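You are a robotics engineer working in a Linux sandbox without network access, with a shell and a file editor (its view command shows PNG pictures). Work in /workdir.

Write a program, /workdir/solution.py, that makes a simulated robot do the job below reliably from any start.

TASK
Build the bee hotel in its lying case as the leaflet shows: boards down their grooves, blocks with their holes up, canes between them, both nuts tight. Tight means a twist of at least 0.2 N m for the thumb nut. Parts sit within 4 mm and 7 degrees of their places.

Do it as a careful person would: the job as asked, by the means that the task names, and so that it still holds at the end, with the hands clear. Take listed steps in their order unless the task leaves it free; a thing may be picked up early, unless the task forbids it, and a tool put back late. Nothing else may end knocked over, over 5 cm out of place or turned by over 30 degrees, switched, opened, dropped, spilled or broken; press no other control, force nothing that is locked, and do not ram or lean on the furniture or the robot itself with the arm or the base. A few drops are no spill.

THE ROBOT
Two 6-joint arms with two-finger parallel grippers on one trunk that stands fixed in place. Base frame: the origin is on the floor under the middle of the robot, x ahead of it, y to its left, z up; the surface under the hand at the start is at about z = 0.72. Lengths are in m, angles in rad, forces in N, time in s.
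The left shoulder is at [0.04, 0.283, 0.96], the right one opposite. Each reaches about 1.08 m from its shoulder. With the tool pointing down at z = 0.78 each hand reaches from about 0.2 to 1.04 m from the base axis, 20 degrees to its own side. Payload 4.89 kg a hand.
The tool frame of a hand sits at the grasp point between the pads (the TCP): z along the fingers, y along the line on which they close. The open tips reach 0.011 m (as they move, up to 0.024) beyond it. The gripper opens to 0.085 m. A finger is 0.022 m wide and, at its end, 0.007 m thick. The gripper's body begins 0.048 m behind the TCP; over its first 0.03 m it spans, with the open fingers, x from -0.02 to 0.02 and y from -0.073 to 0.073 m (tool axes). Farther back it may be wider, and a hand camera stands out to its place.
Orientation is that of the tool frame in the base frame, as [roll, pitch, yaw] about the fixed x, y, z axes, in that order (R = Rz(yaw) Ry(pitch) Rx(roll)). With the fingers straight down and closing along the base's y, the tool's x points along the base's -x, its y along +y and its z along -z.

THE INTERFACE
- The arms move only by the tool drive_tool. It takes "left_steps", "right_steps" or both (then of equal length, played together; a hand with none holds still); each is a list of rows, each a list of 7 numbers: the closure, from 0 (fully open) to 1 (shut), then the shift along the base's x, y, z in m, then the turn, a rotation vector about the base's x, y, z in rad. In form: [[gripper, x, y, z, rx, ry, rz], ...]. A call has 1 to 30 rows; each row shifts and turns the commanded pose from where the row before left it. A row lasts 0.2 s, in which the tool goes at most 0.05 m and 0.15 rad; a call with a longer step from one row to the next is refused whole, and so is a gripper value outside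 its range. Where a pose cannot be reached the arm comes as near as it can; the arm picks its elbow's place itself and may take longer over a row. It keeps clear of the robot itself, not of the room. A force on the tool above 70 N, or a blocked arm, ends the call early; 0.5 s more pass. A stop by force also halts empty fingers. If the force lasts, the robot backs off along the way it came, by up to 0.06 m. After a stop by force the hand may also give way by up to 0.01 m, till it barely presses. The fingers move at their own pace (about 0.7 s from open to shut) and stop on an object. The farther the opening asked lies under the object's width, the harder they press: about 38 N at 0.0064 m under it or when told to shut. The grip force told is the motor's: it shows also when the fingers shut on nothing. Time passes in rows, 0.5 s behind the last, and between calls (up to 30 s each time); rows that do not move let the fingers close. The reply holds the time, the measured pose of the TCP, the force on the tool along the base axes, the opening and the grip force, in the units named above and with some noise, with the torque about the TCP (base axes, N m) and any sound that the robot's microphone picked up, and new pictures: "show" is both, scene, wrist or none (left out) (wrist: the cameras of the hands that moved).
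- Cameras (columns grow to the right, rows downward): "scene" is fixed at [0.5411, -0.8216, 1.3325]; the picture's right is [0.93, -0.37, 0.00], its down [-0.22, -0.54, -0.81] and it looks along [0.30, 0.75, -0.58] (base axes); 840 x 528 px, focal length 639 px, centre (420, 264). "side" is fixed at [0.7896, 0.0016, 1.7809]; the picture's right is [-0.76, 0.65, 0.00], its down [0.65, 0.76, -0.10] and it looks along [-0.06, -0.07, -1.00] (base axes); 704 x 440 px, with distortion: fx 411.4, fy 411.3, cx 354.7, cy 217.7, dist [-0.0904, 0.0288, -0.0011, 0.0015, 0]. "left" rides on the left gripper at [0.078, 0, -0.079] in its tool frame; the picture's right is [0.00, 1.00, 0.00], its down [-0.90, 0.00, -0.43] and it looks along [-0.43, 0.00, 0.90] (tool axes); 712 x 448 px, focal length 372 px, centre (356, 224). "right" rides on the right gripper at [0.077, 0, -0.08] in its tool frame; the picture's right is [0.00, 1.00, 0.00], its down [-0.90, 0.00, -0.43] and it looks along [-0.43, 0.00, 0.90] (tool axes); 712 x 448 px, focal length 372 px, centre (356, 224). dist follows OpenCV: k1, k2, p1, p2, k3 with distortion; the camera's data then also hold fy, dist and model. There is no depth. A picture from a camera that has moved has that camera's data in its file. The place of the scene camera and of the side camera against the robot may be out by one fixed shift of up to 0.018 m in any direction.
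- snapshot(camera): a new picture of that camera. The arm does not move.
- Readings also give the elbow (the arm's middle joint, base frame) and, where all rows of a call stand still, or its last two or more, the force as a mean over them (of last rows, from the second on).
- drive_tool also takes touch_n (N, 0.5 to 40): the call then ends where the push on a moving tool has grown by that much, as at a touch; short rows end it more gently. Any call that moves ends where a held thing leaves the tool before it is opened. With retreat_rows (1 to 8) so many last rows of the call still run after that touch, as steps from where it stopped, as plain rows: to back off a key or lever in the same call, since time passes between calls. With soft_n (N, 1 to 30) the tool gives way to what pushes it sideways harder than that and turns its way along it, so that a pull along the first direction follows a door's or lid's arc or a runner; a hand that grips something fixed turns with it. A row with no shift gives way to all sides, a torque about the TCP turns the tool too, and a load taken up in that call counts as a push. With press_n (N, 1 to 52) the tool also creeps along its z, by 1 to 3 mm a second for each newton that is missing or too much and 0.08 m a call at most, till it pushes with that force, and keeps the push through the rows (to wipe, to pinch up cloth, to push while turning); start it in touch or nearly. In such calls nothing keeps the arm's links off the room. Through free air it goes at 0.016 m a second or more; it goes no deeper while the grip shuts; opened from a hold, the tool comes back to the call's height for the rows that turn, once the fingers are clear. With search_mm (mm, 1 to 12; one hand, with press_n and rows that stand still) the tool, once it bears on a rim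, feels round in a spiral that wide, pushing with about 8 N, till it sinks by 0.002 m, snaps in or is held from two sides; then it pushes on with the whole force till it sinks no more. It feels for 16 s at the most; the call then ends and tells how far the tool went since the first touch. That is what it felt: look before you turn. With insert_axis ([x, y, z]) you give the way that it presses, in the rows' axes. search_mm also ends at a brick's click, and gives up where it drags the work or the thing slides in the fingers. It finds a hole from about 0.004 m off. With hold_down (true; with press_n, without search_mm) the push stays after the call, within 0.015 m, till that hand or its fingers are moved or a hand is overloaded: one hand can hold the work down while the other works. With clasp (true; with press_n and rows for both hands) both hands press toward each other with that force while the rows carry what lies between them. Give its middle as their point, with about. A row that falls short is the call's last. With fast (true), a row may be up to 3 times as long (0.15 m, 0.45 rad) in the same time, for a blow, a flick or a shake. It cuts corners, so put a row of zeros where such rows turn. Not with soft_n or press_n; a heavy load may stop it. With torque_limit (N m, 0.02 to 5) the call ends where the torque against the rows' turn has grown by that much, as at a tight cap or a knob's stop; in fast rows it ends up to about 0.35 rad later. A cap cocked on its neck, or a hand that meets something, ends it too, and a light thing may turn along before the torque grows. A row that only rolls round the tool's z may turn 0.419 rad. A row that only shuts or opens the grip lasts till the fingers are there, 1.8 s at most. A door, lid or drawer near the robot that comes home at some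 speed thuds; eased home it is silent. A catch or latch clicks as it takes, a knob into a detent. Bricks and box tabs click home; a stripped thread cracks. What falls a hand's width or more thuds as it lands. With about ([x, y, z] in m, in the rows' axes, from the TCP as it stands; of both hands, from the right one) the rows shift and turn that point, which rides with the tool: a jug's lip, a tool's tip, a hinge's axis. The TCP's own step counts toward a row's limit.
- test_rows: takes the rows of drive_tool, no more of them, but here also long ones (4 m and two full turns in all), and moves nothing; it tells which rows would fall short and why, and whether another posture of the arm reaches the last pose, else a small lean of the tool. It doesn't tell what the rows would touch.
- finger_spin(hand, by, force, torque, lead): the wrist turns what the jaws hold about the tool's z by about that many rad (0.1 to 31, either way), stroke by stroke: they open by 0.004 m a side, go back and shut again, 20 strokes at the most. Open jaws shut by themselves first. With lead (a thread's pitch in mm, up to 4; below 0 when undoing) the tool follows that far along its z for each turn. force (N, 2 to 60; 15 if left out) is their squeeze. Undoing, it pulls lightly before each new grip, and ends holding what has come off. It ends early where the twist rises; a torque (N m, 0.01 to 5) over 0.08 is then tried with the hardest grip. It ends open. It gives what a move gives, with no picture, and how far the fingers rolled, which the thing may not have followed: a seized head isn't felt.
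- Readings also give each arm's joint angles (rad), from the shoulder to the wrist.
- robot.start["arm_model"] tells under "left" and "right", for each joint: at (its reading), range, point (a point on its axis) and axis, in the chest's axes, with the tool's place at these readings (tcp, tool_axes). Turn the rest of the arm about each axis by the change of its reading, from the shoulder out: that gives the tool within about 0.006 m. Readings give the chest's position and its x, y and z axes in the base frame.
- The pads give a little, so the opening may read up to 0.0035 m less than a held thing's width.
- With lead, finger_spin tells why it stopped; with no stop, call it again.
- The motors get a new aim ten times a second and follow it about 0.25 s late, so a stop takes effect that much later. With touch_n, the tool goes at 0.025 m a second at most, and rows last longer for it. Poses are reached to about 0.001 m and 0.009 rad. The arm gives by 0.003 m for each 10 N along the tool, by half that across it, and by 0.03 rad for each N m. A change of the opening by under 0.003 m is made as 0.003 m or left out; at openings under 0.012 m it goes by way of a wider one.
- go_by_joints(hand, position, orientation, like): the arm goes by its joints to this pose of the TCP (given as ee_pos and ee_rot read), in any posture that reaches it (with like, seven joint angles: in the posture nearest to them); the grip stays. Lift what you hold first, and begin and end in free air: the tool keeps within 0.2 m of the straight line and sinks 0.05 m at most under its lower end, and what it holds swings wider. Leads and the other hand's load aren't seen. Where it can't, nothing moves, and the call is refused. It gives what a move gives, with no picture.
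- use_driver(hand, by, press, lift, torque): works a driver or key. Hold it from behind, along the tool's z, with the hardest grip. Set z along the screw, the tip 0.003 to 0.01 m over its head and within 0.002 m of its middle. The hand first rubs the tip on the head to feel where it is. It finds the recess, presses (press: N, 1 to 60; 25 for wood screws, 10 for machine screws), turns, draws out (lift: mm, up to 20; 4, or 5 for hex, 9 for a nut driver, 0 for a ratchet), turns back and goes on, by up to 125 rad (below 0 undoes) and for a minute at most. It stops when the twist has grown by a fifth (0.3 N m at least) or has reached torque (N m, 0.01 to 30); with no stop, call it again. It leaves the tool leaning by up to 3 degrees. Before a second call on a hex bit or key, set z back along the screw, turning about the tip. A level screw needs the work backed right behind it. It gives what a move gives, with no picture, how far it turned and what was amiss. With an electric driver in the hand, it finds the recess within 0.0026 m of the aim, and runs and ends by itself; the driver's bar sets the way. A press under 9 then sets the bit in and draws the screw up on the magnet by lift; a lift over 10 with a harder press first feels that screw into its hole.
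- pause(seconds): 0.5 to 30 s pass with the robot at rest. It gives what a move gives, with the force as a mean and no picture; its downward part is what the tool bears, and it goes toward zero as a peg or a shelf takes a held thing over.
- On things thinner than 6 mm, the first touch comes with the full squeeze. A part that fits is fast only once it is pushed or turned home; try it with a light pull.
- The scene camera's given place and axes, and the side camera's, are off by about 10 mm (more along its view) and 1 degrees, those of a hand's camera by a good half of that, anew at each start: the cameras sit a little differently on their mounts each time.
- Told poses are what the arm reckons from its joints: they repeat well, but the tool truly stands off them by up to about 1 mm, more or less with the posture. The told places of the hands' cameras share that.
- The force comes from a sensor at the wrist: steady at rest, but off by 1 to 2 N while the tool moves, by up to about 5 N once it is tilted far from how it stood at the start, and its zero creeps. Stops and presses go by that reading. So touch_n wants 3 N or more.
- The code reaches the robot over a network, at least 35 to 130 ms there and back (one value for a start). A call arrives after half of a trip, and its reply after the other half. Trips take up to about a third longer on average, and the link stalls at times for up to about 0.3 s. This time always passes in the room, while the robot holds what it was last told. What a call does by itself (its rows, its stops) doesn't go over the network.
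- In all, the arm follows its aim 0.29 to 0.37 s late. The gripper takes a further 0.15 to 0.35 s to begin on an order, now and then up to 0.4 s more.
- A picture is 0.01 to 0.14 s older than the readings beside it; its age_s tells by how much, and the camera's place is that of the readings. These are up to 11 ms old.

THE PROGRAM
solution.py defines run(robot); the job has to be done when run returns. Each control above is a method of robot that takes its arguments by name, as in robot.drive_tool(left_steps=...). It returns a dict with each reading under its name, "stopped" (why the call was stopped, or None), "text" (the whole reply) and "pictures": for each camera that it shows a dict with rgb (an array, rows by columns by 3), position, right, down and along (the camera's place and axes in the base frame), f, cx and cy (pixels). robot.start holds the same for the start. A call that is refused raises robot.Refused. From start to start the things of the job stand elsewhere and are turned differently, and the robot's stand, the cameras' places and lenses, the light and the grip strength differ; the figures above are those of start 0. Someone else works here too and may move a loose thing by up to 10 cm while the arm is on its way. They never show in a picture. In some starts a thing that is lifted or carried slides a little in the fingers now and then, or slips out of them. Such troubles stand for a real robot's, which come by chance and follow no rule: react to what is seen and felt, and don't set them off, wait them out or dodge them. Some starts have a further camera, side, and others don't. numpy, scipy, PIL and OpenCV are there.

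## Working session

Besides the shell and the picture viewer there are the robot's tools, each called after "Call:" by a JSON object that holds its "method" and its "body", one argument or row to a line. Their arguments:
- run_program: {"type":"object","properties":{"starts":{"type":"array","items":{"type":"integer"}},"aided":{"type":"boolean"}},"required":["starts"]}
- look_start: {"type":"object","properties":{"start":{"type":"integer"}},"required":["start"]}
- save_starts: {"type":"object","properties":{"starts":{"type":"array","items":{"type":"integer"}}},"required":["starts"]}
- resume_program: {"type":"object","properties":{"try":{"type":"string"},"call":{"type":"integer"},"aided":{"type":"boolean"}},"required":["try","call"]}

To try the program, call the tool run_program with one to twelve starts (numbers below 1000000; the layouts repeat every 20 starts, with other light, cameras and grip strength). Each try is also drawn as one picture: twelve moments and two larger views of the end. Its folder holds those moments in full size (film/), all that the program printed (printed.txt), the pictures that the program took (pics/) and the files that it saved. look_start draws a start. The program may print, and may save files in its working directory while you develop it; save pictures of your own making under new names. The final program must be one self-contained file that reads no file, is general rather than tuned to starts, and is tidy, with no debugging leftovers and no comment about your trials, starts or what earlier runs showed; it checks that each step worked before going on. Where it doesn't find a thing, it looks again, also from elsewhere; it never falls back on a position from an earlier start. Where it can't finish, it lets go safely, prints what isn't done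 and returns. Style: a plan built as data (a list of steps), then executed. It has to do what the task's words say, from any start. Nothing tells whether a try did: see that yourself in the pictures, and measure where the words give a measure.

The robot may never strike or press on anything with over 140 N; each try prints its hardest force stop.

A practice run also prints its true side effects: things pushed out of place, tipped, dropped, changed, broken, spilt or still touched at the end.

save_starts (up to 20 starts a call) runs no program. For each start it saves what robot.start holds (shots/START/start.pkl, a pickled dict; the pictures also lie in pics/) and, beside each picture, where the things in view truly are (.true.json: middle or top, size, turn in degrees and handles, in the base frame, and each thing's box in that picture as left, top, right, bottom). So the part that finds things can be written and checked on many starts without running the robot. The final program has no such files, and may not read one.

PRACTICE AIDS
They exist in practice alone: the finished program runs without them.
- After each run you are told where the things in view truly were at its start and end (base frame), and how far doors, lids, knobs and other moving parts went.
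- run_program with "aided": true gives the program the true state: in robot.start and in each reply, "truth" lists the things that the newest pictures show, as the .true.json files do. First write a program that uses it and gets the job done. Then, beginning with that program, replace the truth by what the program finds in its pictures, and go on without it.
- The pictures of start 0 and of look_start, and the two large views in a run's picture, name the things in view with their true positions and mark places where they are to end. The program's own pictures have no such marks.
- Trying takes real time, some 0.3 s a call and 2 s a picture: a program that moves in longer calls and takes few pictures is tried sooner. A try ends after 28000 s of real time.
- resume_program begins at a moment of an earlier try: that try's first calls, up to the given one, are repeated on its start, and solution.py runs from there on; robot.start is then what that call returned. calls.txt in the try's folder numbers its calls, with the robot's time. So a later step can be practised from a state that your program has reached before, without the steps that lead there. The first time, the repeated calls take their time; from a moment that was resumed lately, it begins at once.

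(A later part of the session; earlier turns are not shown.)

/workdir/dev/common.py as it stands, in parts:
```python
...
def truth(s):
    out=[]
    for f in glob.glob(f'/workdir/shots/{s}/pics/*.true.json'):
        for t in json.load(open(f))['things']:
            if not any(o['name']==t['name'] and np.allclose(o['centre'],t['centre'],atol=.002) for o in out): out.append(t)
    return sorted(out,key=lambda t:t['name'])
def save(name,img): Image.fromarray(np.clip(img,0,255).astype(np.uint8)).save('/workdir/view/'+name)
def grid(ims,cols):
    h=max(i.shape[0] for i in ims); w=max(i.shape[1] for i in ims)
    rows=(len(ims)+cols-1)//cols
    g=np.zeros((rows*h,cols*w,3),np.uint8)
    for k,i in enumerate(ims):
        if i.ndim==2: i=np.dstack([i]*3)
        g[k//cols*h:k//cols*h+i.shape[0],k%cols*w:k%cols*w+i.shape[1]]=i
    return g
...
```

View /workdir/view/a.png

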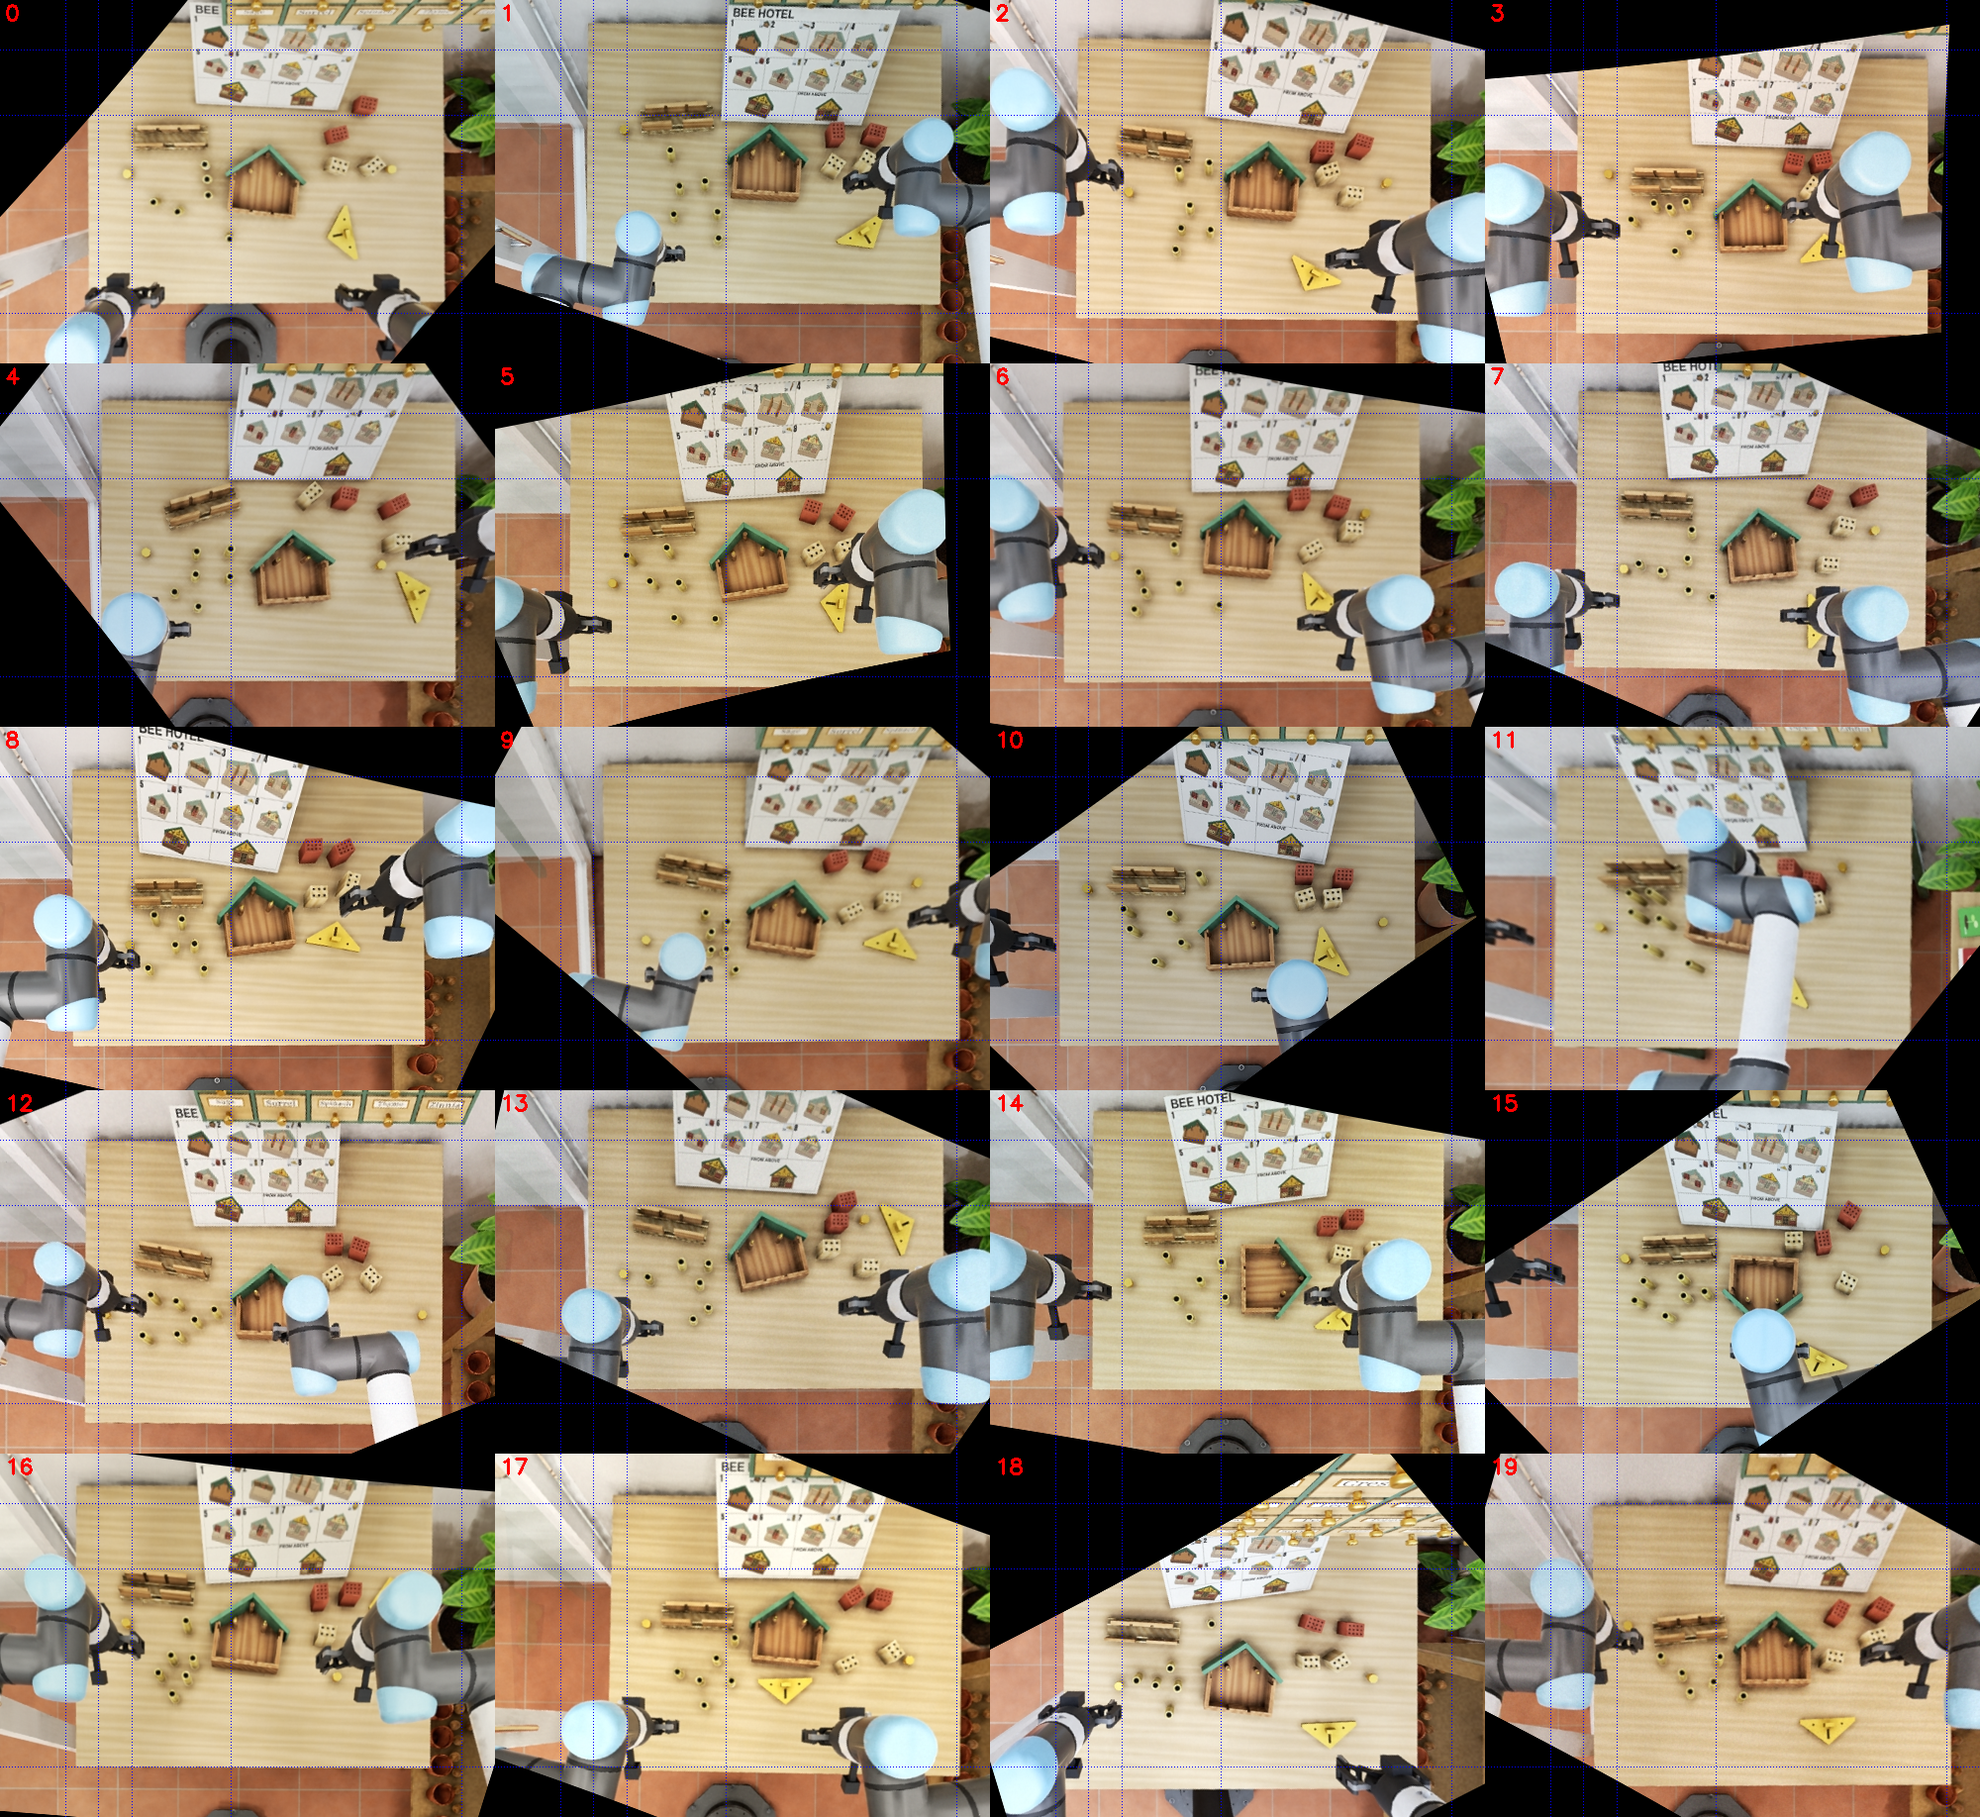

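```bash
cd /workdir
mkdir -p src; cat > src/20_vision.py <<'E'
# ------------------------------------------------------------------------------------------------
# Pictures and the fitting of shapes to them
# ------------------------------------------------------------------------------------------------
class View:
    """One picture of a hand camera. `mount` is that camera's calibration, shared by its pictures."""

    def __init__(self, picture, mount, tool=None, gap=OPEN):
        self.rgb = np.asarray(picture["rgb"])[..., :3].astype(np.float32)
        self.f = picture["f"]
        self.centre = np.array([picture["cx"], picture["cy"]]) - 0.5
        u, _, v = np.linalg.svd(np.c_[picture["right"], picture["down"], picture["along"]])
        self.told = frame(u @ v, picture["position"])
        self.mount, self.tool, self.gap = mount, tool, gap
        light = np.log(self.rgb + 20.0)
        grey = light.mean(2, keepdims=True)
        self.tones = cv2.GaussianBlur(grey + 2.0 * (light - grey), (0, 0), 0.7)

    def pose(self, mount=None):
        return self.told @ twist(self.mount if mount is None else mount)

    def project(self, points, camera=None):
        camera = self.pose() if camera is None else camera
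        local = (points - camera[:3, 3]) @ camera[:3, :3]
        return local[..., :2] / np.maximum(local[..., 2:], 1e-3) * self.f + self.centre

    def on_level(self, pixels, z):
        """Where the rays of these pixels meet the level z."""
        camera = self.pose()
        rays = (np.asarray(pixels, float) - self.centre) / self.f
        rays = rays @ camera[:3, :2].T + camera[:3, 2]
        return camera[:3, 3] + rays * (z - camera[2, 3]) / np.minimum(rays[..., 2:], -1e-3)

    def inside(self, pixels, border=3):
        height, width = self.rgb.shape[:2]
        return ((pixels >= border) & (pixels < [width - border, height - border])).all(-1)

    def sees(self, points, things):
        """Which points are in the picture and hidden neither by the things nor by the fingers."""
        eye = self.pose()[:3, 3]
        seen = self.inside(self.project(points))
        for shape, pose in [*things, (finger_shape(round(self.gap, 3)), self.tool)]:
            if seen.any():
                back = inverse(pose)
                seen[seen] = ~shape.hides(apply(back, points[seen]), apply(back, eye))
        return seen


def sample(image, pixels):
    flat = pixels.reshape(-1, pixels.shape[-2], 2).astype(np.float32)
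    values = cv2.remap(image, flat[..., 0], flat[..., 1], cv2.INTER_LINEAR, borderMode=cv2.BORDER_REPLICATE)
    return values.reshape(pixels.shape[:-1] + image.shape[2:])


class Edges:
    """The edges found in a picture near those that a shape would show at a pose."""

    def __init__(self, view, shape, pose, others, reach):
        points, tangents = shape.outline(apply(inverse(pose), view.pose()[:3, 3]))
        world = apply(pose, points)
        seen = view.sees(world, [(shape, pose), *others])
        self.view, self.points, self.share = view, points[seen], seen.sum() / shape.length
        pixels = view.project(world[seen])
        along = view.project(world[seen] + 1e-4 * tangents[seen] @ pose[:3, :3].T) - pixels
        along /= np.linalg.norm(along, axis=1, keepdims=True) + 1e-9
        self.normals = along[:, ::-1] * [1, -1]
        self.strength, self.offsets, self.targets = np.zeros((3, len(pixels)))
        if not len(pixels):
            return
        steps = np.arange(-reach - 1, reach + 1.01, 0.5)
        across = pixels[:, None] + steps[:, None] * self.normals[:, None]
        profile = sum(sample(view.tones, across + k * along[:, None]) for k in (-1.2, 0, 1.2)) / 3
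        slope = np.linalg.norm(profile[:, 2:] - profile[:, :-2], axis=2)
        before, middle, after = slope[:, :-2], slope[:, 1:-1], slope[:, 2:]
        peaks = np.where((middle >= before) & (middle > after), middle, 0)
        best = (np.sqrt(peaks) * np.exp(-0.5 * (steps[2:-2] / reach) ** 2)).argmax(1)
        at = np.arange(len(best)), best
        shift = 0.25 * (before[at] - after[at]) / np.minimum(before[at] - 2 * middle[at] + after[at], -1e-6)
        self.offsets = steps[2:-2][best] + np.clip(shift, -0.25, 0.25)
        self.targets = (pixels * self.normals).sum(1) + self.offsets
        self.strength = np.clip((peaks[at] - 0.015) / 0.06, 0, 1)

    def misfit(self, pose, mount=None):
        pixels = self.view.project(apply(pose, self.points), self.view.pose(mount))
        return (pixels * self.normals).sum(1) - self.targets

    def support(self):
        """The share of the visible outline that lies on an edge of the picture."""
        if len(self.points) < 12:
            return 0.0
        return float(np.mean(self.strength * np.exp(-0.5 * (self.offsets / 1.0) ** 2)))


def robust_solve(misfit, x, weights, spread, scale):
    """Least squares that disregards outliers; `spread` is how far each unknown may be from zero."""
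    x, spread = np.array(x, float), np.asarray(spread, float)
    for _ in range(3):
        residual = misfit(x)
        jacobian = np.stack([(misfit(x + 1e-5 * e) - residual) / 1e-5 for e in np.eye(len(x))], 1)
        weighted = jacobian.T * weights / (1 + (residual / scale) ** 2) ** 2
        normal = weighted @ jacobian + np.diag(spread ** -2.0)
        x -= np.linalg.solve(normal, weighted @ residual + x / spread ** 2)
    return x


def on_table(pose, x):
    """A pose shifted by x[0], x[1] and turned about the vertical by x[2]."""
    return frame(turn([0, 0, x[2]]) @ pose[:3, :3], pose[:3, 3] + [x[0], x[1], 0])


def fit(shape, pose, views, others=(), reaches=(6, 4, 2.5, 1.5), vary=on_table, spread=(0.02, 0.02, 0.5)):
    """Moves a shape onto the edges of the pictures. Returns its pose, its support and the share seen."""
    x = np.zeros(len(spread))
    for reach in reaches:
        found = [Edges(view, shape, vary(pose, x), others, reach) for view in views]
        weights = np.concatenate([edges.strength for edges in found])
        if len(weights) < 12:
            return pose, 0.0, 0.0
        x = robust_solve(lambda y: np.concatenate([edges.misfit(vary(pose, y)) for edges in found]),
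                         x, weights, spread, 0.6 * reach)
    found = [Edges(view, shape, vary(pose, x), others, 2) for view in views]
    shares = np.array([edges.share for edges in found])
    support = np.dot([edges.support() for edges in found], shares) / max(shares.sum(), 1e-6)
    return vary(pose, x), support, shares.max()
E
cat > src/00_head.py <<'E'
"""Builds the bee hotel in its lying case, in the order of the leaflet."""
from functools import lru_cache

import cv2
import numpy as np
from scipy.spatial.transform import Rotation

MM = 0.001
TABLE = 0.72                      # height of the table top
OPEN = 0.0853                     # widest opening of the fingers
UP = np.array([0.0, 0.0, 1.0])


# ------------------------------------------------------------------------------------------------
# Poses, as 4 x 4 matrices
# ------------------------------------------------------------------------------------------------
def turn(rotation_vector):
    return cv2.Rodrigues(np.asarray(rotation_vector, float))[0]


def frame(rotation=np.eye(3), position=(0, 0, 0)):
    pose = np.eye(4)
    pose[:3, :3], pose[:3, 3] = rotation, position
    return pose


def twist(x):
    return frame(turn(x[3:6]), x[:3])


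def flat(x, y, yaw=0.0, z=0.0):
    return frame(turn([0, 0, yaw]), [x, y, z])


def inverse(pose):
    return frame(pose[:3, :3].T, -pose[:3, :3].T @ pose[:3, 3])


def apply(pose, points):
    return np.asarray(points) @ pose[:3, :3].T + pose[:3, 3]


def shifted(pose, shift):
    return frame(pose[:3, :3], pose[:3, 3] + shift)


def heading(pose):
    return np.arctan2(pose[1, 0], pose[0, 0])


def rotation_between(start, end):
    return Rotation.from_matrix(end[:3, :3] @ start[:3, :3].T).as_rotvec()


def unit(vector):
    return np.asarray(vector, float) / (np.linalg.norm(vector) + 1e-12)


def wrap(angle):
    return (angle + np.pi) % (2 * np.pi) - np.pi


E
cat > src/10_shape.py <<'E'
# ------------------------------------------------------------------------------------------------
# Shapes
# ------------------------------------------------------------------------------------------------
class Shape:
    """Convex solids, which hide and block, and the edges that show in a picture. Sizes are in mm."""

    def __init__(self, spacing=2.5):
        self.spacing = spacing
        self.points, self.tangents = np.zeros((2, 0, 3))
        self.solids, self.barrels = [], []

    @property
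    def length(self):
        return max(len(self.points), 1)

    def add(self, points, tangents):
        self.points = np.r_[self.points, np.asarray(points) * MM]
        self.tangents = np.r_[self.tangents, np.broadcast_to(tangents, np.shape(points))]

    def line(self, start, end, count=None):
        start, end = np.array(start, float), np.array(end, float)
        count = count or max(2, round(np.linalg.norm(end - start) / self.spacing))
        self.add(start + (end - start) * np.linspace(0, 1, count + 2)[1:-1, None], unit(end - start))

    def path(self, corners, z, closed=False):
        for start, end in zip(corners, [*corners[1:], corners[0]] if closed else corners[1:]):
            self.line((*start, z), (*end, z))

    def circle(self, x, y, z, radius, count=None):
        angles = np.linspace(0, 2 * np.pi, count or max(8, round(2 * np.pi * radius / self.spacing)), False)
        cos, sin, zero = np.cos(angles), np.sin(angles), 0 * angles
        self.add(np.c_[x + radius * cos, y + radius * sin, z + zero], np.c_[-sin, cos, zero])

    def prism(self, corners, low, high):
        """A solid over a convex polygon, kept as the planes of its faces and as its corners."""
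        corners = np.array(corners, float) * MM
        normals = (np.roll(corners, -1, 0) - corners)[:, ::-1] * [1, -1]
        normals *= np.sign(((corners - corners.mean(0)) * normals).sum(1, keepdims=True))
        normals /= np.linalg.norm(normals, axis=1, keepdims=True)
        self.solids.append((np.r_[np.c_[normals, np.zeros(len(normals))], [UP, -UP]],
                            np.r_[(normals * corners).sum(1), high * MM, -low * MM],
                            np.array([(*corner, z * MM) for corner in corners for z in (low, high)])))

    def box(self, x0, x1, y0, y1, low, high):
        self.prism([(x0, y0), (x1, y0), (x1, y1), (x0, y1)], low, high)

    def cylinder(self, x, y, radius, low, high, flanks=True):
        angles = np.linspace(0, 2 * np.pi, 12, False)
        self.prism(np.c_[x + radius * np.cos(angles), y + radius * np.sin(angles)], low, high)
        if flanks:
            self.barrels.append((np.array([x, y]) * MM, radius * MM, np.arange(low + 3, high - 1, 4.0) * MM))

    def outline(self, eye):
        """All edge points with their directions, the flanks of cylinders as seen from `eye`."""
        points, tangents = [self.points], [self.tangents]
        for axis, radius, heights in self.barrels:
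            offset = eye[:2] - axis
            if np.linalg.norm(offset) > 1.5 * radius:
                for side in (-1, 1):
                    angle = np.arctan2(offset[1], offset[0]) + side * np.arccos(radius / np.linalg.norm(offset))
                    flank = axis + radius * np.array([np.cos(angle), np.sin(angle)])
                    points.append(np.c_[np.tile(flank, (len(heights), 1)), heights])
                    tangents.append(np.tile(UP, (len(heights), 1)))
        return np.concatenate(points), np.concatenate(tangents)

    def hides(self, points, eye):
        hidden = np.zeros(len(points), bool)
        for normals, levels, _ in self.solids:
            outside = points @ normals.T - levels + 0.15 * MM
            rate = (eye - points) @ normals.T
            crossing = -outside / np.where(np.abs(rate) < 1e-9, 1e-9, rate)
            enter = np.where(rate <= -1e-9, crossing, 0).max(1)
            leave = np.where(rate > -1e-9, crossing, 1).min(1)
            hidden |= np.maximum(enter, 0) < leave
        return hidden

    def distance(self, points):
        """About how far each point is outside the shape; below zero inside it."""
        return np.min([(points @ normals.T - levels).max(1) for normals, levels, _ in self.solids], 0)


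def rectangle(length, width):
    return [(x * length / 2, y * width / 2) for x, y in ((-1, -1), (1, -1), (1, 1), (-1, 1))]


def tip_reach(gap):
    """How far the finger tips stand beyond the TCP at this opening."""
    return 0.0238 - 0.0572 + np.sqrt(0.0572 ** 2 - (gap / 2 - 0.006) ** 2)


@lru_cache(None)
def finger_shape(gap):
    """The fingers in the tool frame, a little oversized, for what they hide."""
    shape, half, tip = Shape(), gap / 2 / MM, tip_reach(gap) / MM
    for side in (-1, 1):
        shape.box(-13, 13, side * (half - 1.5), side * (half + 9), tip - 40, tip + 2)
        shape.box(-13, 13, side * half, side * (half + 16), tip - 40, tip - 4)
        shape.box(-17, 17, side * (half - 2), side * (half + 33), tip - 56, tip - 35)
        shape.box(-22, 22, side * (half - 9), side * 80, -120, tip - 50)
    return shape


E
cat > dev/meas.py <<'E'
from common import *
for f in ('00_head','10_shape','20_vision'): exec(open(f'/workdir/src/{f}.py').read())
RUNS=[0,1,23,44,65,88,113,134,155,177]
def toolof(m,h): return frame(Rot.from_euler('xyz',m[h+'_ee_rot']).as_matrix(),m[h+'_ee_pos'])
def load(s):
    D=pickle.load(open(f'/workdir/runs/004_start{s}/log.pkl','rb')); M={'left':np.zeros(6),'right':np.zeros(6)}; V=[]
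    for l in D['log']:
        h=l['hand']; v=View(l['rep']['pictures'][h],M[h],toolof(l['move'],h)); v.tag=l['tag']; v.hand=h; V.append(v)
    return V,M,truth(s%20)
def draw(v,things,others=(),k=2):
    im=cv2.resize(v.rgb,None,fx=k,fy=k,interpolation=cv2.INTER_CUBIC).clip(0,255).astype(np.uint8)
    for sh,T in things:
        e=Edges(v,sh,T,[o for o in others if o[1] is not T],2)
        for u,s,o in zip(v.project(apply(T,e.points)),e.strength,e.offsets):
            cv2.circle(im,tuple(int(round(a)) for a in (u+.5)*k-.5),1,(0,0,255) if s*np.exp(-.5*o*o)>.4 else (255,0,0),-1)
    return im
def rect(v,T,z,ext,res):
    X,Y=np.meshgrid(np.arange(ext[0],ext[1],res),np.arange(ext[3],ext[2],-res))
    return sample(v.rgb,v.project(apply(T,np.dstack([X,Y,0*X+z])*MM)))
E
cat > dev/m1.py <<'E'
from meas import *
D0=dict(H=59.,wo=97.,wi=85.,wg=90.,bo=-12.,bg=-5.,gx=30.,gw=4.6,sy=85.,sw=6.6,ay=188.,ai=173.,ex=114.3,ey=94.8,fx=107.,fy=85.5,sx=41.2,st=109.3,sz=71.,sr=2.8,pz=52.,pr=6.,qr=6.5,py=161.,ye=99.6,floor=8.)
def case(d,counts=None):
    g=type('g',(),d); S=Shape(); H=g.H
    def path(c,z,n):
        for a,b,k in zip(c,c[1:],n): S.line((*a,z),(*b,z),k)
    path([(-g.wo,g.bo),(g.wo,g.bo)],H,[60]); path([(-g.gx+g.gw,0),(g.gx-g.gw,0)],H,[18])
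    S.box(-g.wo,g.wo,g.bo,g.bg,0,H); S.box(-g.gx+g.gw,g.gx-g.gw,g.bo,0,0,H)
    for m in (-1,1):
        M=lambda c:[(m*x,y) for x,y in c]
        path(M([(g.wo,g.bo),(g.wo,90)]),H,[36])
        path(M([(g.gx-g.gw,0),(g.gx-g.gw,g.bg),(g.gx+g.gw,g.bg),(g.gx+g.gw,0),(g.wi,0),(g.wi,g.sy-g.sw),(g.wg,g.sy-g.sw),(g.wg,g.sy+g.sw),(g.wi,g.sy+g.sw),(g.wi,g.ye)]),H,[3,4,3,18,28,3,5,3,3])
        path(M([(0,g.ay),(g.ex,g.ey),(g.fx,g.fy),(0,g.ai)]),68,[50,4,50])
        for x,y in M([(g.gx-g.gw,0),(g.gx+g.gw,0),(g.wi,g.sy-g.sw),(g.wi,g.sy+g.sw)]): S.line((x,y,H-30),(x,y,H),6)
        S.prism(M([(0,g.ay),(g.ex,g.ey),(g.fx,g.fy),(0,g.ai)]),0,68)
        S.box(m*g.wg,m*g.wo,g.bo,97,0,H); S.box(m*g.wi,m*g.wo,0,g.sy-g.sw,0,H); S.box(m*g.wi,m*g.wg,g.sy+g.sw,g.ye,0,H); S.box(m*(g.gx+g.gw),m*g.wo,g.bo,0,0,H)
        S.circle(m*g.sx,g.st,g.pz,g.qr,16); S.circle(m*g.sx,g.st,g.sz,g.sr,10); S.cylinder(m*g.sx,g.st,g.sr,52,70.5,False); S.cylinder(m*g.sx,g.st,6,0,51.5,False)
    S.circle(0,g.py,g.pz,g.pr,16); S.cylinder(0,g.py,5.5,0,51.5,False)
    return S
def casepose(tr):
    t=[t for t in tr if t['name']=='hotel case'][0]; return flat(*t['centre'][:2],np.radians(t['yaw']),TABLE)@flat(0,-.0895)
def calib(S,T,vs,mount,first=True):
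    if first:
        # per-view fits, then mount from those
        obs=[]
        for v in vs:
            best=max((fit(S,on_table(T,[dx,dy,0]),[v],reaches=(10,7,4,2)) for dx in (-.006,0,.006) for dy in (-.006,0,.006)),key=lambda r:r[1])
            Tv,sup,_=fit(S,best[0],[v],reaches=(4,3,2,1.5),vary=lambda p,x:p@twist(x),spread=[.01]*3+[.03]*3)
            obs.append(Edges(v,S,Tv,(),1.5))
        x=robust_solve(lambda y:np.concatenate([e.misfit(on_table(T,y[6:]),y[:6]) for e in obs]),np.zeros(9),np.concatenate([e.strength for e in obs]),[.01]*3+[.02]*3+[.02,.02,.1],30)
        mount[:]=x[:6]; T=on_table(T,x[6:])
    for reach in (3,2,1.5):
        obs=[Edges(v,S,T,(),reach) for v in vs]
        x=robust_solve(lambda y:np.concatenate([e.misfit(on_table(T,y[6:]),y[:6]) for e in obs]),np.r_[mount,0,0,0],np.concatenate([e.strength for e in obs]),[.01]*3+[.02]*3+[.02,.02,.1],.6*reach)
        mount[:]=x[:6]; T=on_table(T,x[6:])
    return T,[e.support() for e in obs]
if __name__=='__main__':
    d=dict(D0); G=[]
    for s in RUNS:
        V,M,tr=load(s)
        for h in M:
            vs=[v for v in V if v.hand==h and v.tag=='case']; T,sup=calib(case(d),casepose(tr),vs,M[h]); G.append([s,h,vs,M[h],T])
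    keys=[k for k in d if k not in('floor','ye')]
    for it in range(5):
        S=case(d); A=np.zeros((len(keys),)*2); b=np.zeros(len(keys))
        dS=[(case({**d,k:d[k]+.01}).points-S.points)/.01 for k in keys]
        from scipy.spatial import cKDTree; kd=cKDTree(S.points)
        for g in G:
            s,h,vs,m,T=g; T,sup=calib(S,T,vs,m,False); g[4]=T
            obs=[Edges(v,S,T,(),2) for v in vs]
            f=lambda y:np.concatenate([e.misfit(on_table(T,y[6:]),y[:6]) for e in obs]); x=np.r_[m,0,0,0]; r=f(x)
            J=[(f(x+1e-5*e)-r)/1e-5 for e in np.eye(9)]; idx=[kd.query(e.points)[1] for e in obs]
            for dk in dS:
                for e,i in zip(obs,idx): e.points=S.points[i]+dk[i]*.01
                J.append((f(x)-r)/.01)
            J=np.array(J).T; w=np.concatenate([e.strength for e in obs])/(1+r**2)**2
            N=J.T*w@J; n=J.T*w@r; K=N[9:,:9]@np.linalg.inv(N[:9,:9]); A+=N[9:,9:]-K@N[:9,9:]; b+=n[9:]-K@n[:9]
            if it==4: print(s,h,(m*1e3).round(1),(T[:2,3]*1e3).round(1),np.degrees(heading(T)).round(2),np.round(np.mean(sup),2),np.median(abs(r)).round(2))
        for k,dx in zip(keys,np.linalg.solve(A+1e-3*np.eye(len(keys)),b)): d[k]-=dx
    print({k:round(float(v),2) for k,v in d.items()})
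    pickle.dump({(g[0],g[1]):(g[3],g[4]) for g in G},open('cal.pkl','wb'))
    save('a.png',draw(G[2][2][4],[(case(d),G[2][4])]))
E
cd dev; time python3 m1.py
```

```text
0 left [  0.2   9.7   0.5  -1.1 -15.7  21.8] [719.3 -85.5] -97.89 0.87 0.32
0 right [ -0.3  -2.1  -2.7 -12.9   3.2 -28.5] [718.1 -90.1] -95.66 0.91 0.24
1 left [ 3.5  1.9 -5.3  2.8 11.6 -6.5] [ 760.2 -106. ] -92.61 0.94 0.19
1 right [ 0.   3.1 -2.4 -3.4 -5.9 14. ] [755.3 -98.7] -93.75 0.41 0.69
23 left [ -2.5  12.9   3.1  27.3 -17.7 -15.3] [ 606.6 -117.2] -87.59 0.37 0.88
23 right [ -0.6 -14.8  -5.9 -31.1   9.8   8.8] [ 597.7 -107. ] -88.47 0.4 0.99
44 left [ 2.9 -7.9 -1.9 -1.9  6.   4.2] [ 624.4 -189.6] -85.76 0.38 0.86
44 right [-22.8 -28.2 -25.8  44.4 -42.3 -18.3] [ 581.6 -228. ] -85.43 0.22 0.85
65 left [  2.8  -4.3  -8.5 -12.6  -8.   25.5] [670.1 -77.9] -82.52 0.47 0.89
65 right [-0.4  5.2 -3.8  0.2 -5.9  4.7] [670.4 -80.4] -81.55 0.89 0.28
88 left [ 9.3  1.8 -8.8  5.  -9.3 19.6] [681.6 -85.9] -83.46 0.93 0.21
88 right [ 0.7 -1.3  3.1 -2.   7.9 -3.9] [681.  -89.7] -82.46 0.93 0.21
113 left [-4.7 -2.1 -1.7 -1.5  7.9 -0.7] [ 761.9 -124.3] -77.21 0.93 0.22
113 right [ 5.3  5.  -1.7 -2.6  5.2  0.9] [ 760.2 -125. ] -77.38 0.91 0.27
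134 left [-2.5  0.6 -9.3 10.9 -0.6 -4.4] [766.4 -85.9] -178.89 0.91 0.27
134 right [  3.4  -1.9  -8.  -10.1  11.3  -1. ] [767.4 -83. ] -178.72 0.41 0.83
155 left [-0.6  1.4 -0.7 -6.  -3.1 -1.7] [ 812.3 -141. ] 86.49 0.92 0.25
155 right [ 3.   4.9  0.6 -1.  -5.7 20.3] [ 813.1 -143.7] 85.66 0.94 0.19
177 left [  4.1  -2.2   1.6 -20.9  -5.3  23.3] [ 731.6 -151.6] -96.69 0.5 0.84
177 right [ -1.5  -2.5 -17.3   6.3   2.7  -6.5] [ 725.2 -155.2] -94.25 0.51 0.71
{'H': 61.01, 'wo': 97.0, 'wi': 85.19, 'wg': 90.09, 'bo': -11.86, 'bg': -5.0, 'gx': 30.02, 'gw': 4.38, 'sy': 85.11, 'sw': 6.51, 'ay': 190.31, 'ai': 175.64, 'ex': 115.34, 'ey': 95.4, 'fx': 107.94, 'fy': 86.29, 'sx': 41.9, 'st': 110.11, 'sz': 71.03, 'sr': 2.5, 'pz': 53.56, 'pr': 6.16, 'qr': 6.98, 'py': 162.18, 'ye': 99.6, 'floor': 8.0}
real	1m19.114s
user	1m27.289s
sys	0m1.575s
```

```bash
cd /workdir; cat > src/25_match.py <<'E'
class Plan:
    """A picture redrawn as seen from above at one height, with the direction of its edges."""

    def __init__(self, view, z, step, centre=None, radius=0.0):
        self.step = step
        if centre is None:
            height, width = view.rgb.shape[:2]
            corners = view.on_level([(0, 0), (width, 0), (0, height), (width, height)], z)[:, :2]
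            eye = view.pose()[:2, 3]
            low, high = np.maximum(corners.min(0), eye - 0.42), np.minimum(corners.max(0), eye + 0.42)
        else:
            low, high = np.array(centre[:2]) - radius, np.array(centre[:2]) + radius
        self.origin = low
        xs, ys = np.meshgrid(np.arange(low[0], high[0], step), np.arange(low[1], high[1], step))
        pixels = view.project(np.dstack([xs, ys, np.full_like(xs, z)]))
        self.valid = (view.inside(pixels) * sample(view.clear(), pixels)).astype(np.float32)
        self.tones = sample(view.tones, pixels)
        smooth = cv2.GaussianBlur(self.tones, (0, 0), 0.6)
        dx, dy = (cv2.Sobel(smooth, cv2.CV_32F, k, 1 - k) / 8 for k in (1, 0))
        cos, sin = (dx * dx - dy * dy).sum(2), 2 * (dx * dy).sum(2)
        power = np.hypot(cos, sin) + 1e-9
        weight = np.clip((np.sqrt(power) - 0.012) / 0.05, 0, 1) * self.valid / power
        self.edges = [cos * weight, sin * weight]

    def stamp(self, points, values, half):
        kernel = np.zeros((2 * half + 1, 2 * half + 1), np.float32)
        cells = np.round(points[:, :2] / self.step).astype(int) + half
        np.add.at(kernel, (cells[:, 1], cells[:, 0]), values / len(points))
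        return kernel

    def matches(self, points, tangents, face, likeness, yaws, least):
        """Peaks (score, x, y, yaw) where an outline meets edges and its face has the right colour."""
        half = int(np.linalg.norm(points[:, :2], axis=1).max() / self.step) + 2
        colour = (likeness(self.tones) * self.valid).astype(np.float32)
        if colour.sum() * self.step ** 2 < 1e-4:
            return []

        def correlate(image, where, values):
            return cv2.filter2D(image, -1, self.stamp(where, values, half), borderType=cv2.BORDER_CONSTANT)

        best, best_yaw = np.zeros((2,) + colour.shape, np.float32)
        for yaw in yaws:
            spin = turn([0, 0, yaw]).T
            normal = 2 * (np.arctan2(tangents[:, 1], tangents[:, 0]) + yaw) + np.pi
            score = (correlate(self.edges[0], points @ spin, np.cos(normal))
                     + correlate(self.edges[1], points @ spin, np.sin(normal)))
            score *= correlate(colour, face @ spin, np.ones(len(face)))
            best_yaw[score > best] = yaw
            best = np.maximum(best, score)
        rows, columns = np.nonzero((best > least) & (best >= cv2.dilate(best, np.ones((9, 9)))))
        return sorted(((best[r, c], *(self.origin + np.array([c, r]) * self.step), best_yaw[r, c])
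                       for r, c in zip(rows, columns)), reverse=True)


E
python3 - <<'E'
p='/workdir/src/20_vision.py'; s=open(p).read()
s=s.replace('''    def sees(self, points, things):''','''    def clear(self):
        """1 where the picture isn't taken up by the fingers, else 0."""
        mask = np.ones(self.rgb.shape[:2], np.float32)
        eye = self.pose()
        for _, _, corners in finger_shape(round(self.gap, 3)).solids:
            corners = apply(self.tool, corners)
            if ((corners - eye[:3, 3]) @ eye[:3, 2]).min() > 0.005:
                cv2.fillConvexPoly(mask, cv2.convexHull(self.project(corners).astype(np.int32)), 0)
        return mask

    def sees(self, points, things):''')
open(p,'w').write(s+'\n\n')
p='/workdir/src/10_shape.py'; s=open(p).read()
s=s.replace("side * 80, -120, tip - 50)","side * 80, tip - 95, tip - 50)")
open(p,'w').write(s)
p='/workdir/dev/meas.py'; s=open(p).read()
s=s.replace("'20_vision')","'20_vision','25_match')")
open(p,'w').write(s)
p='/workdir/dev/m1.py'; s=open(p).read()
a=s.index('    if first:'); b=s.index('    for reach in (3,2,1.5):')
s=s[:a]+'''    if first:
        obs=[]
        top=abs(S.points[:,2]-.068)<1e-5; face=np.array([(m*t*.1116,.183-t*.092,0) for m in (-1,1) for t in np.linspace(0.05,.95,20)])
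        for v in vs:
            P=Plan(v,TABLE+.068,.002,T[:3,3],.25)
            m=P.matches(S.points[top],S.tangents[top],face,lambda t:np.clip((t[...,1]-t[...,0])/.15,0,1),heading(T)+np.radians(np.arange(-6,7,1.5)),.05)
            if not m: continue
            Tv=flat(*m[0][1:],TABLE)
            Tv,sup,sh=fit(S,Tv,[v],reaches=(6,4,3,2,1.5),vary=lambda p,x:p@twist(x),spread=[.01]*3+[.03]*3)
            if sup>.75 and sh>.3: obs.append(Edges(v,S,Tv,(),1.5))
        x=np.zeros(9)
        for sc in (100,10,2): x=robust_solve(lambda y:np.concatenate([e.misfit(on_table(T,y[6:]),y[:6]) for e in obs]),x,np.concatenate([e.strength for e in obs]),[.01]*3+[.02]*3+[.02,.02,.1],sc)
        mount[:]=x[:6]; T=on_table(T,x[6:])
'''+s[b:]
s=s.replace("v.tag=='case'","v.tag in ('case','survey')").replace("d=dict(D0);","d=dict(D0,H=60.5,ay=190.3,ai=175.6,ex=115.3,ey=95.4,fx=107.9,fy=86.3,sx=42,st=110,pz=53.5,py=162,gw=4.4,sr=2.5,qr=7);")
s=s.replace("np.round(np.mean(sup),2),","np.round(np.mean(sup),2),np.round((T[:2,3]-casepose(truth(s%20))[:2,3])*1e3,1),")
open(p,'w').write(s)
E
cd dev; time python3 m1.py
```

```text
Traceback (most recent call last):
  File "/workdir/dev/m1.py", line 46, in <module>
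    vs=[v for v in V if v.hand==h and v.tag in ('case','survey')]; T,sup=calib(case(d),casepose(tr),vs,M[h]); G.append([s,h,vs,M[h],T])
                                                                         ~~~~~^^^^^^^^^^^^^^^^^^^^^^^^^^^^^^
  File "/workdir/dev/m1.py", line 34, in calib
    for sc in (100,10,2): x=robust_solve(lambda y:np.concatenate([e.misfit(on_table(T,y[6:]),y[:6]) for e in obs]),x,np.concatenate([e.strength for e in obs]),[.01]*3+[.02]*3+[.02,.02,.1],sc)
                                                                                                                     ~~~~~~~~~~~~~~^^^^^^^^^^^^^^^^^^^^^^^^^^^
ValueError: need at least one array to concatenate

real	0m12.098s
user	0m11.717s
sys	0m0.503s
```

View /workdir/view/a.png

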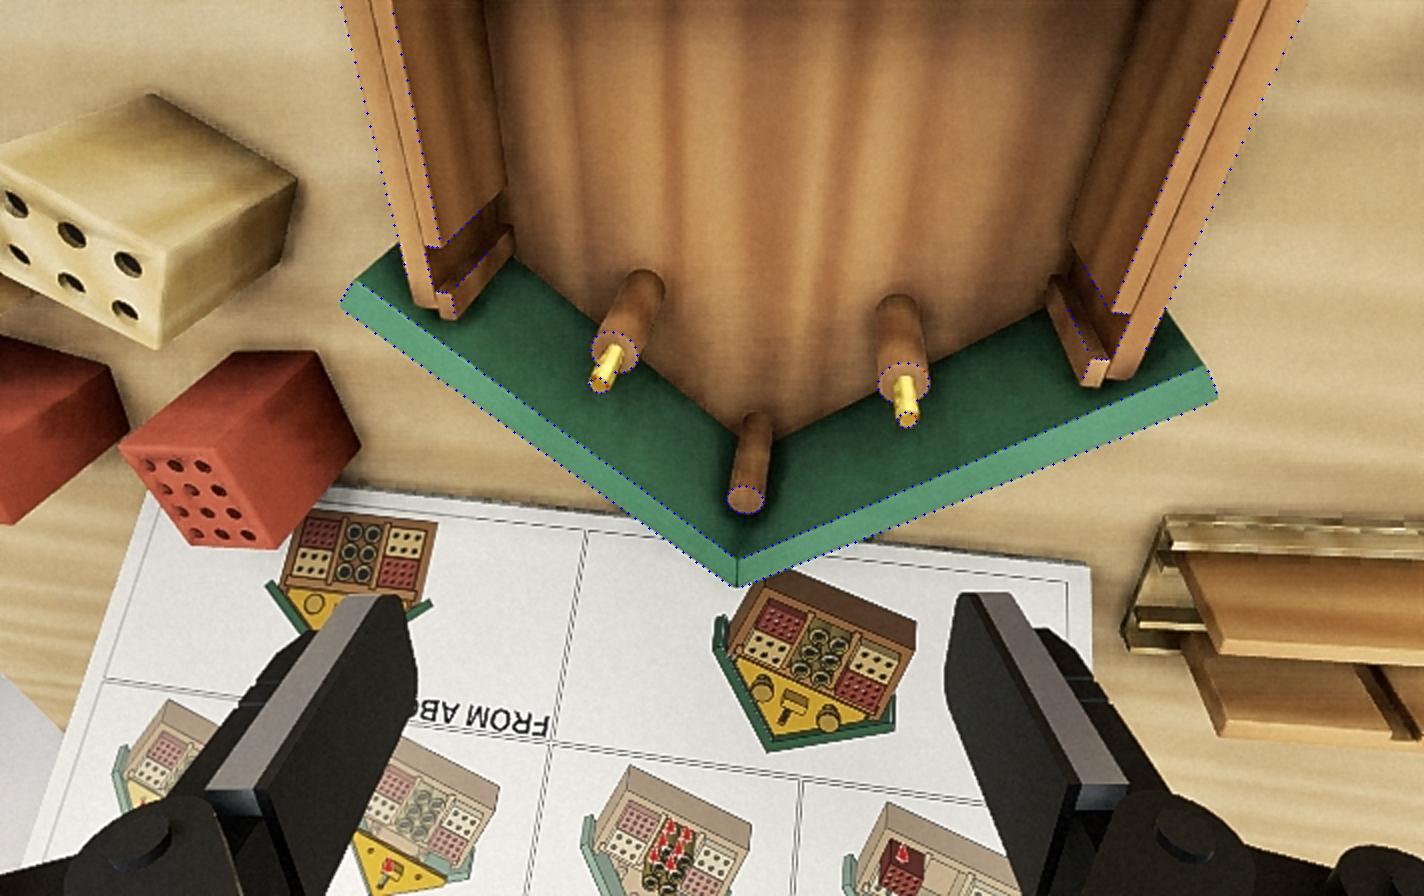

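```bash
cd /workdir/dev; cat > t.py <<'E'
from m1 import *
d=dict(D0,H=60.5,ay=190.3,ai=175.6,ex=115.3,ey=95.4,fx=107.9,fy=86.3,sx=42,st=110,pz=53.5,py=162,gw=4.4,sr=2.5,qr=7); S=case(d)
ims=[]
for s in (1,23,44):
  V,M,tr=load(s); T=casepose(tr)
  for h in M:
    top=abs(S.points[:,2]-.068)<1e-5; face=np.array([(m*t*.1116,.183-t*.092,0) for m in (-1,1) for t in np.linspace(0.05,.95,20)])
    o=[]
    for v in [v for v in V if v.hand==h and v.tag=='case']:
            P=Plan(v,TABLE+.068,.002,T[:3,3],.25)
            m=P.matches(S.points[top],S.tangents[top],face,lambda t:np.clip((t[...,1]-t[...,0])/.15,0,1),heading(T)+np.radians(np.arange(-6,7,1.5)),.05)
            if not m: o.append(None); continue
            Tv=flat(*m[0][1:],TABLE)
            Tv,sup,sh=fit(S,Tv,[v],reaches=(6,4,3,2,1.5),vary=lambda p,x:p@twist(x),spread=[.01]*3+[.03]*3)
            o.append('%.2f/%.2f'%(m[0][0],sup))
            if len(o)==1: ims.append(draw(v,[(S,Tv)],k=1))
    print(s,h,o)
save('a.png',grid(ims,2))
E
python3 t.py
```

```text
1 left ['0.95/0.96', '0.95/0.93', '0.77/0.94', '0.97/0.94', '0.93/0.95', '0.69/0.67', '0.90/0.87', '0.68/0.69']
1 right ['0.91/0.57', '0.84/0.65', '0.92/0.89', '0.88/0.72', '0.86/0.53', '0.85/0.57', '0.91/0.55', '0.91/0.63']
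23 left ['0.88/0.59', '0.84/0.56', '0.84/0.52', '0.89/0.59', '0.84/0.56', '0.83/0.57', '0.86/0.54', '0.88/0.57']
23 right ['0.93/0.55', '0.92/0.54', '0.94/0.56', '0.93/0.59', '0.94/0.58', '0.89/0.57', '0.93/0.51', '0.92/0.56']
44 left ['0.93/0.61', '0.93/0.66', '0.84/0.56', '0.94/0.64', '0.93/0.55', '0.84/0.65', '0.93/0.61', '0.87/0.61']
44 right ['0.95/0.62', '0.90/0.60', '0.93/0.90', '0.93/0.91', '0.95/0.59', '0.84/0.58', '0.95/0.91', '0.89/0.92']
```

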